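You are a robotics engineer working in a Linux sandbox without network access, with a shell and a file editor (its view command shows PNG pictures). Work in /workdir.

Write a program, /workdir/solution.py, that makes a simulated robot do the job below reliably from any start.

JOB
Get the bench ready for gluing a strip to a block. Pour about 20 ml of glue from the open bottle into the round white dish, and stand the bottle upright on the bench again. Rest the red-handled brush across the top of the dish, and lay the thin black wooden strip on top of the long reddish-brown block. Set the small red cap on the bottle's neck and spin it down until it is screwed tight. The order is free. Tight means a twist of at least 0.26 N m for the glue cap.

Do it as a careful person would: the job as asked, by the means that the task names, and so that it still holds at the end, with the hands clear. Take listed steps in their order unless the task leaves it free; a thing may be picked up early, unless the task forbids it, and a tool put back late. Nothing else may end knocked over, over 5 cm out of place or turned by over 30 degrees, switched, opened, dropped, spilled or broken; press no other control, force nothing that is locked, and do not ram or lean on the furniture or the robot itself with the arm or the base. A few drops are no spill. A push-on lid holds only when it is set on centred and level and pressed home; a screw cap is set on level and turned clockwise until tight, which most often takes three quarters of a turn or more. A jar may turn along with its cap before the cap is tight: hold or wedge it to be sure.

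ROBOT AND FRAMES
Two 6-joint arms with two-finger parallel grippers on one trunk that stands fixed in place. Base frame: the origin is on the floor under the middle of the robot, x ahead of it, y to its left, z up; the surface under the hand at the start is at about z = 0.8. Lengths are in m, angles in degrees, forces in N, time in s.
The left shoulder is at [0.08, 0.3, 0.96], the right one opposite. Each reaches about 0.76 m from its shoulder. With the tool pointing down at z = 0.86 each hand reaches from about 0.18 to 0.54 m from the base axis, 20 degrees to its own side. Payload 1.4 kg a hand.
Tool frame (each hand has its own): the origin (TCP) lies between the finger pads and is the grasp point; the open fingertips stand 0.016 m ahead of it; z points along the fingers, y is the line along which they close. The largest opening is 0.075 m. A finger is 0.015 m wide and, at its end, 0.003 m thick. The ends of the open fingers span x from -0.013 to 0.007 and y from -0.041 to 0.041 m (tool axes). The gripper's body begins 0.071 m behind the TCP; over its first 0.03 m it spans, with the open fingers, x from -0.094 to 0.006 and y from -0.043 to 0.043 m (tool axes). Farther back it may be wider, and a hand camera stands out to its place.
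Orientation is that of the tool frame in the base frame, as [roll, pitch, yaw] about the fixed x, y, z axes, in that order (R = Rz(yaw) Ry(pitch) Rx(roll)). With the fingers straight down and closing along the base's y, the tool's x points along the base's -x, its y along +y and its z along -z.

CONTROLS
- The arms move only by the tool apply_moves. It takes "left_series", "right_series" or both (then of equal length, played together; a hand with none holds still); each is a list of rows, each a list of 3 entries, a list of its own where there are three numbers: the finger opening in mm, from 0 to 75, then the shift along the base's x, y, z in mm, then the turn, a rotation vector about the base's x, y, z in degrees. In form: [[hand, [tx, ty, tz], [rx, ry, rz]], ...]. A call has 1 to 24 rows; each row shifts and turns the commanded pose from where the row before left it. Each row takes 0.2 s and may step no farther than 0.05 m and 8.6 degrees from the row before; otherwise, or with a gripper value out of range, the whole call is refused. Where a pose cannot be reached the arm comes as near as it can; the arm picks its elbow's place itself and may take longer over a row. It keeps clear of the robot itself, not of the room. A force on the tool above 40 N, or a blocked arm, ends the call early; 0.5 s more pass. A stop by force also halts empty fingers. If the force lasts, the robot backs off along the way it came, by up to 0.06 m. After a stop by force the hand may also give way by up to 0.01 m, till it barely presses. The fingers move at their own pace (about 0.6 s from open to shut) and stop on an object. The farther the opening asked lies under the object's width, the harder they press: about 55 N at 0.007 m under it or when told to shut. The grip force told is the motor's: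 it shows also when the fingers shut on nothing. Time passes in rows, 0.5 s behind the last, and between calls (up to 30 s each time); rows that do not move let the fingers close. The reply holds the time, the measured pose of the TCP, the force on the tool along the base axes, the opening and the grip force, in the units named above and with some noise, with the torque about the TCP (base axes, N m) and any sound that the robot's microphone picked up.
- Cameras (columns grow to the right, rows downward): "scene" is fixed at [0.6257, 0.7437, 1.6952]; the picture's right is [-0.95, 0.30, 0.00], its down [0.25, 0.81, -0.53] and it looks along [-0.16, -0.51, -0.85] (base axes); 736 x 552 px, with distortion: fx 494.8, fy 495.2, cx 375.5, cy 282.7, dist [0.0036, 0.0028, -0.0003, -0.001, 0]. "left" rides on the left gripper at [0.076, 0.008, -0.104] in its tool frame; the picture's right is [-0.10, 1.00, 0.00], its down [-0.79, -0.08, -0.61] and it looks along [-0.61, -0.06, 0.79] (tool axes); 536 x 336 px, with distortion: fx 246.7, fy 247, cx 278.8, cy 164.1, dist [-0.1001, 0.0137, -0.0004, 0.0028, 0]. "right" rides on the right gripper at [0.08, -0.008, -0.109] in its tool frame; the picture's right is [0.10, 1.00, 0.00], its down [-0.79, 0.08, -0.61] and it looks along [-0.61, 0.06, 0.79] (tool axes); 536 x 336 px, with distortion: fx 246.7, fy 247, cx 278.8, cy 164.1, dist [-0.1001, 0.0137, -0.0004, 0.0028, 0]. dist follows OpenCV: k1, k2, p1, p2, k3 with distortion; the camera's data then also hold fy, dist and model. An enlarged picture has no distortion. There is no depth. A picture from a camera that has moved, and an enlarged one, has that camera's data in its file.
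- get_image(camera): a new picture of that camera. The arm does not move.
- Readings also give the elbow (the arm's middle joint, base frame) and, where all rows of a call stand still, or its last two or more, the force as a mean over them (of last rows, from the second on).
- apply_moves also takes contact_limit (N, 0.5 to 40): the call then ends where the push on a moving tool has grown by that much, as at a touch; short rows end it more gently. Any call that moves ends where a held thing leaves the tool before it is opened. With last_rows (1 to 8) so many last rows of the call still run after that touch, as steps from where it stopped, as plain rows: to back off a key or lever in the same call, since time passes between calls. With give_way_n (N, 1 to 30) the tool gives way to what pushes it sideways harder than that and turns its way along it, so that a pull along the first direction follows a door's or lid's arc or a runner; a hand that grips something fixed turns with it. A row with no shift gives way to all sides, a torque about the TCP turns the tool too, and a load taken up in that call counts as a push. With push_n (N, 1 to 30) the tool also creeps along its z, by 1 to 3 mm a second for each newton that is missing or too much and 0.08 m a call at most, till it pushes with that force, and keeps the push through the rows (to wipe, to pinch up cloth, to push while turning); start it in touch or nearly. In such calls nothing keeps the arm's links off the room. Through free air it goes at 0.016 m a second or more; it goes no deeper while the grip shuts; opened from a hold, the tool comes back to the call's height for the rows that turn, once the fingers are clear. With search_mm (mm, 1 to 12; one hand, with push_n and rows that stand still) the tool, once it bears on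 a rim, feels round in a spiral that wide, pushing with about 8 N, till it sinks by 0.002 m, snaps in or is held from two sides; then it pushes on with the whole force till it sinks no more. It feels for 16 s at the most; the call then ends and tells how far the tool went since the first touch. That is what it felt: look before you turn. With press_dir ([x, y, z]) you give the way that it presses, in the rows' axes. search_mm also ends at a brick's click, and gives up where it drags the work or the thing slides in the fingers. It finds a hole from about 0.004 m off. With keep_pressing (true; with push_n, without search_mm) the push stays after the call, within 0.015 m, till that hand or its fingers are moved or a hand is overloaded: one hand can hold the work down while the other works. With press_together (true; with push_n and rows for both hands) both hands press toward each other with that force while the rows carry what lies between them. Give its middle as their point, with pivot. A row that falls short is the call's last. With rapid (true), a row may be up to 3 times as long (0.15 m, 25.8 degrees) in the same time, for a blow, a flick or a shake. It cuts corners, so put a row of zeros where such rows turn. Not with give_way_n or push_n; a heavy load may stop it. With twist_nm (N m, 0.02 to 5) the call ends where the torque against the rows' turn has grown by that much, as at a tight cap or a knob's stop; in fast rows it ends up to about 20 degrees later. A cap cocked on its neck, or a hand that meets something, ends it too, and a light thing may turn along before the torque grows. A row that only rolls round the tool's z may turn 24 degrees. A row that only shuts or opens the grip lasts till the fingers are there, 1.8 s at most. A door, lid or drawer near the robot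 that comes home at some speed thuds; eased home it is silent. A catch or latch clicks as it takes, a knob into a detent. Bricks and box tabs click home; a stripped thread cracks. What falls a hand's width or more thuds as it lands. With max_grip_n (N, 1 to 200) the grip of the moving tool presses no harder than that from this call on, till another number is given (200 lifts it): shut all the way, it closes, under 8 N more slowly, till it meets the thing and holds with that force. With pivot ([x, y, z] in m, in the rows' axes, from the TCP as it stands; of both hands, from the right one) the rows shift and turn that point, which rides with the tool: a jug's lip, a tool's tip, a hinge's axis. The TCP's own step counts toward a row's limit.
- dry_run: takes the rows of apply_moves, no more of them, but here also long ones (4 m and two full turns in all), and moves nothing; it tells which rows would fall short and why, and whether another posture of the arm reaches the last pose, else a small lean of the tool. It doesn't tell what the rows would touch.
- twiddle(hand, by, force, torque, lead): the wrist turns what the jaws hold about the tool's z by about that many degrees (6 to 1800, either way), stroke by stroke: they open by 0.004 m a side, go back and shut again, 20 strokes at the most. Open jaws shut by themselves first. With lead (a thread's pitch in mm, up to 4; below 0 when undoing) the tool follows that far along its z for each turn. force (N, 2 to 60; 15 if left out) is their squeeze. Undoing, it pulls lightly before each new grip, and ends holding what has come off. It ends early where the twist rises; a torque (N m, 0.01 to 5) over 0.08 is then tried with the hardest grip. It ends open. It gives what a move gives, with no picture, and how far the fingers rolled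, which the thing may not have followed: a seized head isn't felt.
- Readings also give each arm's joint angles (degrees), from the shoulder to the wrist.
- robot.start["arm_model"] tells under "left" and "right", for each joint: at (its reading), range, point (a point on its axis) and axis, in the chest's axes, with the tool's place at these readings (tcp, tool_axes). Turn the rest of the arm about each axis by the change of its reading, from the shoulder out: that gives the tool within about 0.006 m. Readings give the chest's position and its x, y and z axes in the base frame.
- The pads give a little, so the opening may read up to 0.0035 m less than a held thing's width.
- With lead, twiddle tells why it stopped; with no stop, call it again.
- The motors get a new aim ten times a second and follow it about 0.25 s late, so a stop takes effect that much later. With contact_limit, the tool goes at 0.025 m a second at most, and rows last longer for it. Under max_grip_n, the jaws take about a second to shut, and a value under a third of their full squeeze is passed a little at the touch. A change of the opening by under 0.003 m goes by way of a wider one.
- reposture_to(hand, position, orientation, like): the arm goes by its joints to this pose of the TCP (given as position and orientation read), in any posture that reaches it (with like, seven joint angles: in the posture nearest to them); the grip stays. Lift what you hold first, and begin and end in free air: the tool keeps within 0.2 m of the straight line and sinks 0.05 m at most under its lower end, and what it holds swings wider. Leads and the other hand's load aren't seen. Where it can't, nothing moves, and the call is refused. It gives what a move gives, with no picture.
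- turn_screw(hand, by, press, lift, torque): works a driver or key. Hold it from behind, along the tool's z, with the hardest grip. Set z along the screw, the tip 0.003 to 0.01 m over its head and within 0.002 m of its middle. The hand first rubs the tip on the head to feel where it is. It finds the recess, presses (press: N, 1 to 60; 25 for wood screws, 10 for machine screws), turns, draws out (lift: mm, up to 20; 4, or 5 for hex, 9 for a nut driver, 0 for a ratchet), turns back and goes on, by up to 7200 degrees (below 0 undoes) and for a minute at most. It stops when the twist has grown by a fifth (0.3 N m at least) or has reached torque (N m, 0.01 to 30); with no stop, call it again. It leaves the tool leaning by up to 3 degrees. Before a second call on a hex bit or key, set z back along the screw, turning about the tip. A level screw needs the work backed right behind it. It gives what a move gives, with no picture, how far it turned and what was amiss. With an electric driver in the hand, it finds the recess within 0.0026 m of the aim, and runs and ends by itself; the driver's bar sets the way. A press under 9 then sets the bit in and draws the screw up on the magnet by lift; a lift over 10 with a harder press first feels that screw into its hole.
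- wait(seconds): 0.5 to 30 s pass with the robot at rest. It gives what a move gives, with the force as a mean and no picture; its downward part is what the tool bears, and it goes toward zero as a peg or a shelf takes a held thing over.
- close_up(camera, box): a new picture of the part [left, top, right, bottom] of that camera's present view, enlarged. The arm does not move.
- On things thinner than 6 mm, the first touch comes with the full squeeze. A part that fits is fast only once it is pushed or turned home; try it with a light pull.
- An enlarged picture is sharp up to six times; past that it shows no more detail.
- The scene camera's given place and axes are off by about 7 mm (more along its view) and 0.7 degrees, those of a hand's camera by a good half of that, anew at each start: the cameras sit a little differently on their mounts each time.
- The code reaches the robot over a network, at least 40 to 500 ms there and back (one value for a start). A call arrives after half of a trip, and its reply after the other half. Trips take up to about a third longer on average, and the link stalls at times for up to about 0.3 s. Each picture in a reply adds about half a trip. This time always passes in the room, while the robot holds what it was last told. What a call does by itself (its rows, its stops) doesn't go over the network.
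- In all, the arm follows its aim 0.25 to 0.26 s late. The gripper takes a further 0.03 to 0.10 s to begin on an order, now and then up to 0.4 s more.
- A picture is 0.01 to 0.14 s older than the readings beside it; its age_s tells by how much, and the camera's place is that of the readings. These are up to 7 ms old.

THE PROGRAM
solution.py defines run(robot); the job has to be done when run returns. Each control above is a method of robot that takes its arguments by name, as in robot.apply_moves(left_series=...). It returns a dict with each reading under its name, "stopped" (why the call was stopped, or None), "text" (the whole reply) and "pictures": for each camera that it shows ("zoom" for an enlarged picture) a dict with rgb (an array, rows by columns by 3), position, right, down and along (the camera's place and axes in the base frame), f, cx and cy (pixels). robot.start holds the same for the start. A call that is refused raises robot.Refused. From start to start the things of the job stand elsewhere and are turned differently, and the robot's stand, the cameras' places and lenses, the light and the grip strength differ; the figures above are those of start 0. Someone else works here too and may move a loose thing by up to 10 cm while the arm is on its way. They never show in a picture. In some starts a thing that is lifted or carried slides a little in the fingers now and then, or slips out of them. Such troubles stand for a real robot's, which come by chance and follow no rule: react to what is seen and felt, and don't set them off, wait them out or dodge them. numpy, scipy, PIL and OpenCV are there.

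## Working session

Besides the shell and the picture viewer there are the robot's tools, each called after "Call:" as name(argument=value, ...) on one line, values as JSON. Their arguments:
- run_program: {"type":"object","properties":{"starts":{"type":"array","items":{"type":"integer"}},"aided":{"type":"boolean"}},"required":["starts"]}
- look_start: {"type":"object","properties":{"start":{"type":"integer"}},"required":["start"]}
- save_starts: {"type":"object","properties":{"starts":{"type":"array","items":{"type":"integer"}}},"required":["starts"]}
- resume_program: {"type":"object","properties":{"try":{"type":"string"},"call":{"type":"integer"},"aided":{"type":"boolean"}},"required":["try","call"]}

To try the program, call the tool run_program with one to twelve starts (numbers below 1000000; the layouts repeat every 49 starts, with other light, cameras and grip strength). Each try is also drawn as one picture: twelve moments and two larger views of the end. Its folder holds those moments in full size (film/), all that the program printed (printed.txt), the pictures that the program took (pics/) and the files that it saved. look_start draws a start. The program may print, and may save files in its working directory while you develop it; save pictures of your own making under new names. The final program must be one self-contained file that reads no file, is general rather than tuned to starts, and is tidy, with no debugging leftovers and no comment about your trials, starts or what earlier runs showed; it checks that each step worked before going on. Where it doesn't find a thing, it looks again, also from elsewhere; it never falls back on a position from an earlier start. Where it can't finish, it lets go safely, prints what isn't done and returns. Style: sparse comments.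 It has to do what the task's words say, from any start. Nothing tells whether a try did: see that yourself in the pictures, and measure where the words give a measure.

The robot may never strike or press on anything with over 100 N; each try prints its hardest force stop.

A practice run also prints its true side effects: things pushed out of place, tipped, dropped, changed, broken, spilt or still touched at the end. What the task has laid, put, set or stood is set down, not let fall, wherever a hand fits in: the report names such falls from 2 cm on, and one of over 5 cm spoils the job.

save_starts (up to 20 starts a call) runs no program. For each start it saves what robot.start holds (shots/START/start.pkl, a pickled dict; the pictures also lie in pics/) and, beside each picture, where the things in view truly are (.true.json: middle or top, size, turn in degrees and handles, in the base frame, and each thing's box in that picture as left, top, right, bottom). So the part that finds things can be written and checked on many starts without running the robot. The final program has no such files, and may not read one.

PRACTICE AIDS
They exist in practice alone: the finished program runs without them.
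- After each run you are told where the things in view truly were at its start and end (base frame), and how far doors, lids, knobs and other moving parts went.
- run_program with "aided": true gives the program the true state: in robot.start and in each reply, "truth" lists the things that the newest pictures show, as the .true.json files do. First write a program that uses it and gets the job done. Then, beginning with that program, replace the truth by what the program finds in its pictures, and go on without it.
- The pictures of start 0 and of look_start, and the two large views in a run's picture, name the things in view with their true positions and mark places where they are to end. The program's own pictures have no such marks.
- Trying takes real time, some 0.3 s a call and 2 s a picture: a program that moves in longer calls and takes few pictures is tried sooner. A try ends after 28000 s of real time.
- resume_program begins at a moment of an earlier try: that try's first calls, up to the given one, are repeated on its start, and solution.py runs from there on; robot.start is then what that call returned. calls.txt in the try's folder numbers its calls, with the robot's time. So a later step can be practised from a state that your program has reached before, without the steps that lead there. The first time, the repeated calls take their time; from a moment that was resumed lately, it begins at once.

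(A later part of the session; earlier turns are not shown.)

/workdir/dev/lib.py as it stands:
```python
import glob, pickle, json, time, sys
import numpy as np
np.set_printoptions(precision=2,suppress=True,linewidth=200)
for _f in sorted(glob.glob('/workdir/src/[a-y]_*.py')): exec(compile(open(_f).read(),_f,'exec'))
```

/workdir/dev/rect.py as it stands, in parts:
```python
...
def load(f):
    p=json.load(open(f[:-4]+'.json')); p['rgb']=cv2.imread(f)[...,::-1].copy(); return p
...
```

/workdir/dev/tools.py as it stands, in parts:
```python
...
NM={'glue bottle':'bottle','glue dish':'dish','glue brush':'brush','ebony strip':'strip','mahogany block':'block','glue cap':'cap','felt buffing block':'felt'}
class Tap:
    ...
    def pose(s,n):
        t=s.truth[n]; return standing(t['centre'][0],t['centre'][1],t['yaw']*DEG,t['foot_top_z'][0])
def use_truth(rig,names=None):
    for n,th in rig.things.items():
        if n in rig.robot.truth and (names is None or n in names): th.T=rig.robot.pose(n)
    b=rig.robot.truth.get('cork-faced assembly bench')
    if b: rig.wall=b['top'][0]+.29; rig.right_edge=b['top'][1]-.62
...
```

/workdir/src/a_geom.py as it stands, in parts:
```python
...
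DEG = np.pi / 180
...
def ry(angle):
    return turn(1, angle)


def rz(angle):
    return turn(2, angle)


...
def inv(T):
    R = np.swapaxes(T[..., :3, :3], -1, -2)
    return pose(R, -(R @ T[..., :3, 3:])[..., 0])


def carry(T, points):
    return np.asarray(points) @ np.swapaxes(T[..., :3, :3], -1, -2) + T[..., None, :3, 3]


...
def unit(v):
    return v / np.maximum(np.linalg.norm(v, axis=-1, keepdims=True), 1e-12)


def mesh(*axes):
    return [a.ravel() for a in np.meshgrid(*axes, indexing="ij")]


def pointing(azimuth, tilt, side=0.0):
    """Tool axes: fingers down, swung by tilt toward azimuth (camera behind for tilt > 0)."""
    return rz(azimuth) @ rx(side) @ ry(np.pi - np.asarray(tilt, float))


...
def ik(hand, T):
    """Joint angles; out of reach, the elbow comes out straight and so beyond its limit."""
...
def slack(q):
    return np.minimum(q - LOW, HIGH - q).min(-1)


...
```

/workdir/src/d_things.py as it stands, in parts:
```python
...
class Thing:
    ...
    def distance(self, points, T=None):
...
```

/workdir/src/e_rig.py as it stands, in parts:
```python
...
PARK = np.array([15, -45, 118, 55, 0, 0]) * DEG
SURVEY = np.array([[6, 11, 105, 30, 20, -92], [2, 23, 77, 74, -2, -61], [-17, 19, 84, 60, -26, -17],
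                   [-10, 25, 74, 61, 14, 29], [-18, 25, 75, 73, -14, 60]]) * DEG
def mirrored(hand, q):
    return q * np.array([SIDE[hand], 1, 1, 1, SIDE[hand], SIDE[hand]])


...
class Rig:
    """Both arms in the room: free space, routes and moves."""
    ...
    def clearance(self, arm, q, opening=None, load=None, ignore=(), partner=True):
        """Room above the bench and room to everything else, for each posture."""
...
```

View /tmp/v.png

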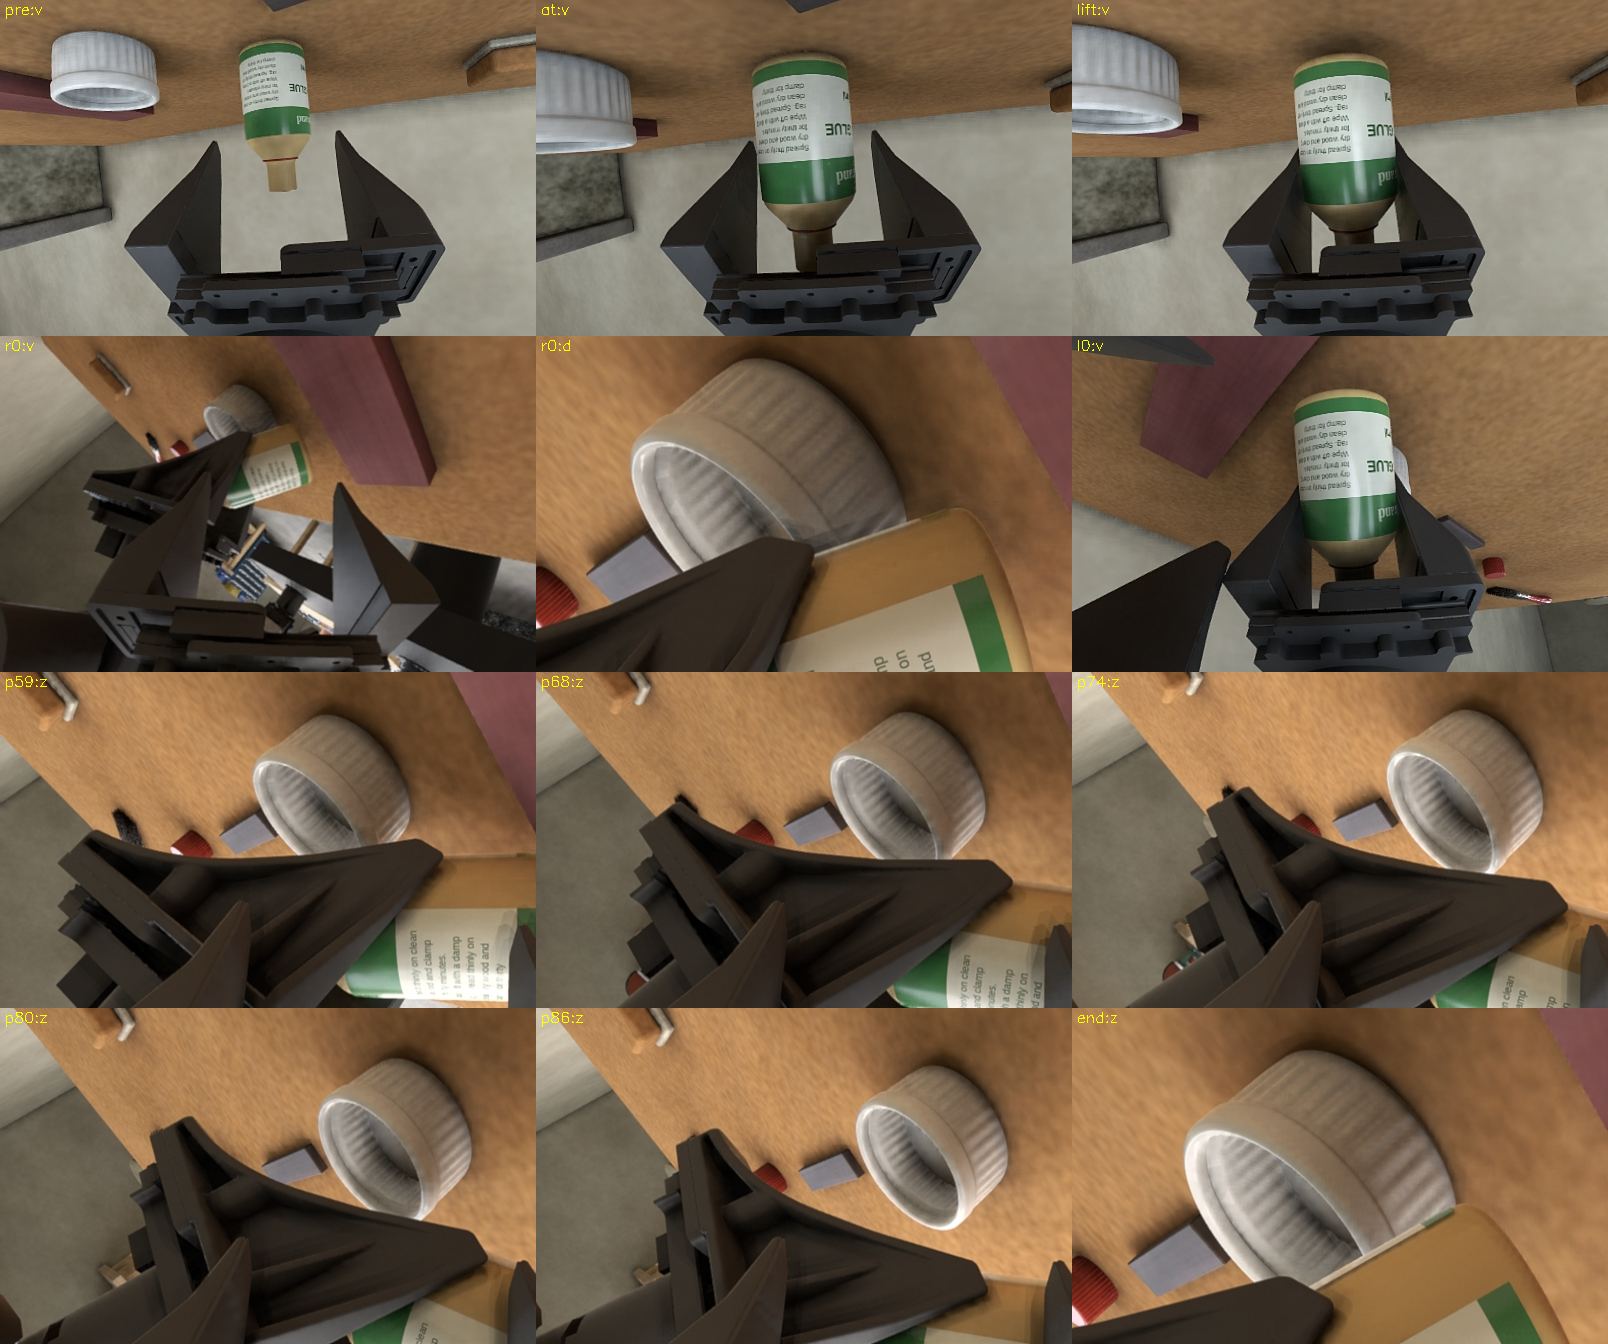

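View /workdir/runs/008_start0/film.png

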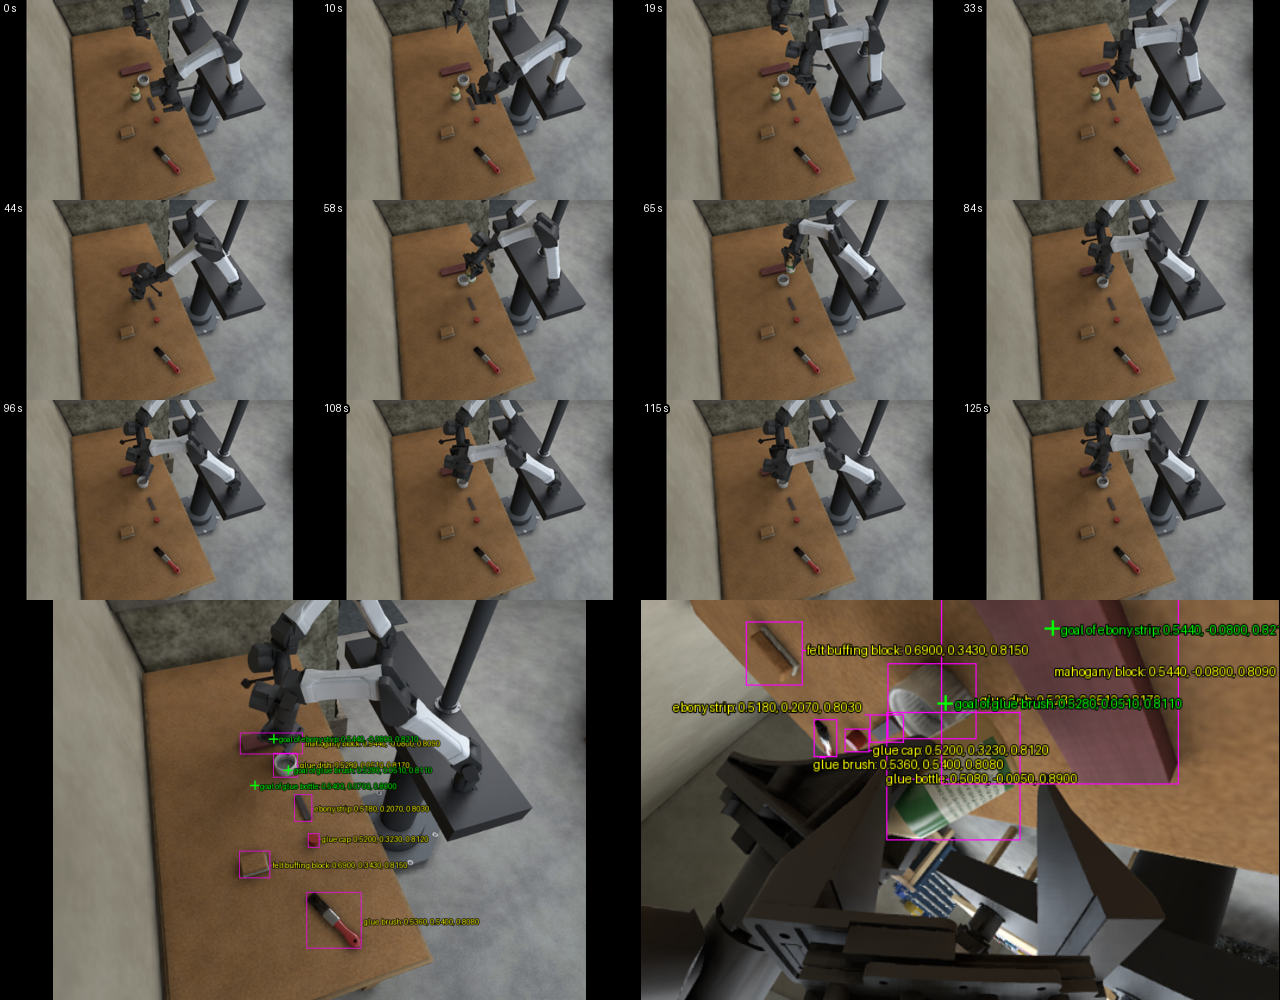

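```bash
cd /workdir/dev; cat > off.py <<'E'
from lib import *
exec(open('/workdir/dev/tools.py').read())
class Fake:
    Refused=Exception
    def __init__(s,start): s.start=start
def truth_of(S):
    out={}
    for f in glob.glob(f'/workdir/shots/{S}/pics/000_*.true.json'):
        for t in json.load(open(f))['things']: out[NM.get(t['name'],t['name'])]=t
    return out
def world(S):
    st=pickle.load(open(f'/workdir/shots/{S}/start.pkl','rb')); tap=Tap(Fake(st)); tap.truth=truth_of(S); rig=Rig(tap); use_truth(rig)
    for a in rig.arms.values(): a.reading=mirrored(a.hand,PARK)
    return rig
E
cat > t1.py <<'E'
from off import *
for S in range(40):
    t=truth_of(S); print(S,' | '.join(f"{n} "+(f"{t[n]['centre'][0]:.2f} {t[n]['centre'][1]:+.2f}"+(f" {t[n]['yaw']:+4.0f}" if n in('brush','strip','block') else '') if n in t else '?') for n in ('bottle','dish','cap','strip','block','brush')), 'wall',t['cork-faced assembly bench']['top'][0]+.29)
rig=world(0); R=rig.arms['right']
q=np.array([mirrored('right',s) for s in SURVEY]+[R.q]); print(rig.clearance(R,q))
E
python t1.py
```

```text
0 bottle 0.59 +0.14 | dish 0.52 +0.04 | cap 0.52 +0.32 | strip 0.52 +0.21  -85 | block 0.54 -0.08   +1 | brush 0.54 +0.54  -64 wall 0.9299999999999999
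1 bottle 0.42 +0.11 | dish 0.64 -0.14 | cap 0.47 +0.17 | strip 0.39 -0.09  +82 | block 0.38 -0.27  -96 | brush 0.55 +0.36  +62 wall 0.8300000000000001
2 bottle 0.69 +0.01 | dish 0.48 -0.14 | cap 0.52 +0.14 | strip 0.43 -0.02  +94 | block 0.56 -0.38 -178 | brush 0.52 +0.36 -128 wall 0.9299999999999999
3 bottle 0.60 +0.01 | dish 0.67 -0.12 | cap 0.53 +0.17 | strip 0.46 -0.06 -101 | block 0.41 -0.30  -16 | brush 0.56 +0.37  -12 wall 0.78
4 bottle 0.64 -0.14 | dish 0.66 -0.22 | cap 0.47 -0.00 | strip 0.34 -0.23 -107 | block 0.50 -0.27  -11 | brush 0.52 +0.23  -71 wall 0.8799999999999999
5 bottle 0.61 +0.10 | dish 0.53 -0.16 | cap 0.42 +0.22 | strip 0.26 -0.07  -97 | block 0.36 -0.04 -107 | brush 0.38 +0.27   +5 wall 0.8300000000000001
6 bottle 0.49 +0.25 | dish 0.49 +0.07 | cap 0.42 +0.27 | strip 0.37 +0.15 +112 | block 0.28 -0.13  +88 | brush 0.31 +0.41 +178 wall 0.8300000000000001
7 bottle 0.63 +0.11 | dish 0.59 -0.21 | cap 0.55 +0.12 | strip 0.46 -0.08 -126 | block 0.44 -0.24 -180 | brush 0.52 +0.27 +129 wall 0.8300000000000001
8 bottle 0.56 +0.16 | dish 0.63 -0.14 | cap 0.47 +0.14 | strip 0.39 -0.01  -79 | block 0.59 -0.28 -166 | brush 0.53 +0.39 -176 wall 0.8799999999999999
9 bottle 0.48 +0.15 | dish 0.58 -0.02 | cap 0.42 +0.31 | strip 0.33 -0.02  +26 | block 0.33 -0.15  -27 | brush 0.50 +0.55  +31 wall 0.8300000000000001
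10 bottle 0.48 +0.26 | dish 0.63 +0.07 | cap 0.47 +0.36 | strip 0.51 +0.19 +163 | block 0.41 -0.11  +83 | brush 0.56 +0.51 -106 wall 0.8799999999999999
11 bottle 0.65 +0.10 | dish 0.70 -0.04 | cap 0.63 +0.17 | strip 0.61 -0.00  -60 | block 0.65 -0.24  -86 | brush 0.74 +0.34  -67 wall 0.9299999999999999
12 bottle 0.57 -0.14 | dish 0.53 -0.31 | cap 0.42 -0.03 | strip 0.39 -0.24 -135 | block 0.36 -0.40  -13 | brush 0.30 +0.14 -108 wall 0.8300000000000001
13 bottle 0.60 +0.00 | dish 0.72 -0.23 | cap 0.52 +0.07 | strip 0.34 -0.15  -94 | block 0.49 -0.26  +80 | brush 0.51 +0.22  +15 wall 0.78
14 bottle 0.62 +0.09 | dish 0.66 -0.06 | cap 0.47 +0.29 | strip 0.30 +0.01  +91 | block 0.44 -0.05 -149 | brush 0.50 +0.49  -46 wall 0.8799999999999999
15 bottle 0.52 +0.16 | dish 0.45 +0.01 | cap 0.42 +0.28 | strip 0.34 +0.21  +37 | block 0.33 -0.14 +173 | brush 0.53 +0.45  +20 wall 0.8300000000000001
16 bottle 0.49 +0.24 | dish 0.51 +0.13 | cap 0.47 +0.37 | strip 0.38 +0.27  +22 | block 0.44 -0.13  +94 | brush 0.58 +0.47  +10 wall 0.8799999999999999
17 bottle 0.58 +0.11 | dish 0.60 -0.21 | cap 0.47 +0.17 | strip 0.45 +0.01  -78 | block 0.41 -0.30 -116 | brush 0.33 +0.33  +65 wall 0.8799999999999999
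18 bottle 0.42 -0.12 | dish 0.64 -0.19 | cap 0.47 -0.02 | strip 0.48 -0.20  +43 | block 0.43 -0.41  -15 | brush 0.53 +0.21 -146 wall 0.8799999999999999
19 bottle 0.51 +0.05 | dish 0.50 -0.16 | cap 0.47 +0.12 | strip 0.44 -0.03  -62 | block 0.47 -0.38  +83 | brush 0.51 +0.31  +64 wall 0.8799999999999999
20 bottle 0.49 -0.04 | dish 0.52 -0.36 | cap 0.42 +0.05 | strip 0.31 -0.18  -56 | block 0.35 -0.39   -1 | brush 0.38 +0.17 +123 wall 0.8300000000000001
21 bottle 0.41 -0.10 | dish 0.58 -0.32 | cap 0.47 +0.03 | strip 0.36 -0.20  +36 | block 0.33 -0.38 +102 | brush 0.37 +0.19  +35 wall 0.8799999999999999
22 bottle 0.42 -0.14 | dish 0.67 -0.28 | cap 0.47 -0.08 | strip 0.52 -0.28   -3 | block 0.53 -0.44 -136 | brush 0.46 +0.18  +25 wall 0.8799999999999999
23 bottle 0.57 -0.06 | dish 0.41 -0.20 | cap 0.47 +0.07 | strip 0.45 -0.01 +102 | block 0.47 -0.38 -114 | brush 0.43 +0.26 -176 wall 0.8799999999999999
24 bottle 0.59 +0.06 | dish 0.69 -0.10 | cap 0.52 +0.06 | strip 0.45 -0.04 -131 | block 0.42 -0.29  +33 | brush 0.61 +0.27  -62 wall 0.9299999999999999
25 bottle 0.40 -0.08 | dish 0.57 -0.21 | cap 0.41 +0.12 | strip 0.49 -0.08  -73 | block 0.38 -0.26  -93 | brush 0.41 +0.34  -70 wall 0.8799999999999999
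26 bottle 0.60 -0.14 | dish 0.63 -0.28 | cap 0.47 -0.07 | strip 0.48 -0.35 -122 | block 0.43 -0.47 -159 | brush 0.40 +0.14  -41 wall 0.8799999999999999
27 bottle 0.45 -0.02 | dish 0.37 -0.12 | cap 0.42 +0.17 | strip 0.34 +0.01  +21 | block 0.37 -0.29 +174 | brush 0.52 +0.34  +78 wall 0.8799999999999999
28 bottle 0.61 -0.01 | dish 0.63 -0.13 | cap 0.52 +0.15 | strip 0.50 -0.08 +108 | block 0.59 -0.32  -74 | brush 0.59 +0.36 +133 wall 0.9299999999999999
29 bottle 0.58 -0.06 | dish 0.71 -0.14 | cap 0.56 +0.17 | strip 0.39 +0.02 -141 | block 0.45 -0.16  -57 | brush 0.59 +0.40  +71 wall 0.8799999999999999
30 bottle 0.59 -0.08 | dish 0.65 -0.18 | cap 0.52 +0.05 | strip 0.44 -0.12 -101 | block 0.53 -0.35  +60 | brush 0.40 +0.14  -88 wall 0.9299999999999999
31 bottle 0.50 +0.03 | dish 0.69 -0.18 | cap 0.51 +0.12 | strip 0.46 -0.09  +41 | block 0.40 -0.25 +103 | brush 0.41 +0.24  +65 wall 0.8799999999999999
32 bottle 0.60 -0.06 | dish 0.54 -0.23 | cap 0.47 +0.06 | strip 0.39 -0.03  +70 | block 0.44 -0.36  +22 | brush 0.60 +0.21 -160 wall 0.8799999999999999
33 bottle 0.69 +0.06 | dish 0.67 -0.18 | cap 0.58 +0.12 | strip 0.52 -0.06 +156 | block 0.51 -0.29   +3 | brush 0.70 +0.32 +124 wall 0.9299999999999999
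34 bottle 0.61 -0.16 | dish 0.65 -0.27 | cap 0.52 +0.02 | strip 0.39 -0.19  +96 | block 0.44 -0.43 -148 | brush 0.53 +0.16 -143 wall 0.9299999999999999
35 bottle 0.70 +0.03 | dish 0.67 -0.20 | cap 0.54 +0.17 | strip 0.48 +0.01 +131 | block 0.44 -0.15  +22 | brush 0.58 +0.35 +112 wall 0.8799999999999999
36 bottle 0.52 +0.20 | dish 0.61 +0.13 | cap 0.42 +0.32 | strip 0.33 +0.18 +112 | block 0.54 -0.10  -49 | brush 0.36 +0.43  +51 wall 0.8300000000000001
37 bottle 0.40 -0.11 | dish 0.54 -0.12 | cap 0.47 +0.01 | strip 0.40 -0.27 +104 | block 0.56 -0.40  +62 | brush 0.47 +0.09  -13 wall 0.8799999999999999
38 bottle 0.61 +0.09 | dish 0.52 -0.03 | cap 0.47 +0.23 | strip 0.42 +0.12   -9 | block 0.47 -0.27  -32 | brush 0.40 +0.41  +54 wall 0.8799999999999999
39 bottle 0.37 -0.01 | dish 0.48 -0.05 | cap 0.41 +0.17 | strip 0.33 +0.09  +34 | block 0.53 -0.24   -1 | brush 0.53 +0.29  +29 wall 0.8799999999999999
(array([0.11, 0.11, 0.11, 0.11, 0.11, 0.11]), array([0.05, 0.05, 0.05, 0.05, 0.05, 0.05]))
```

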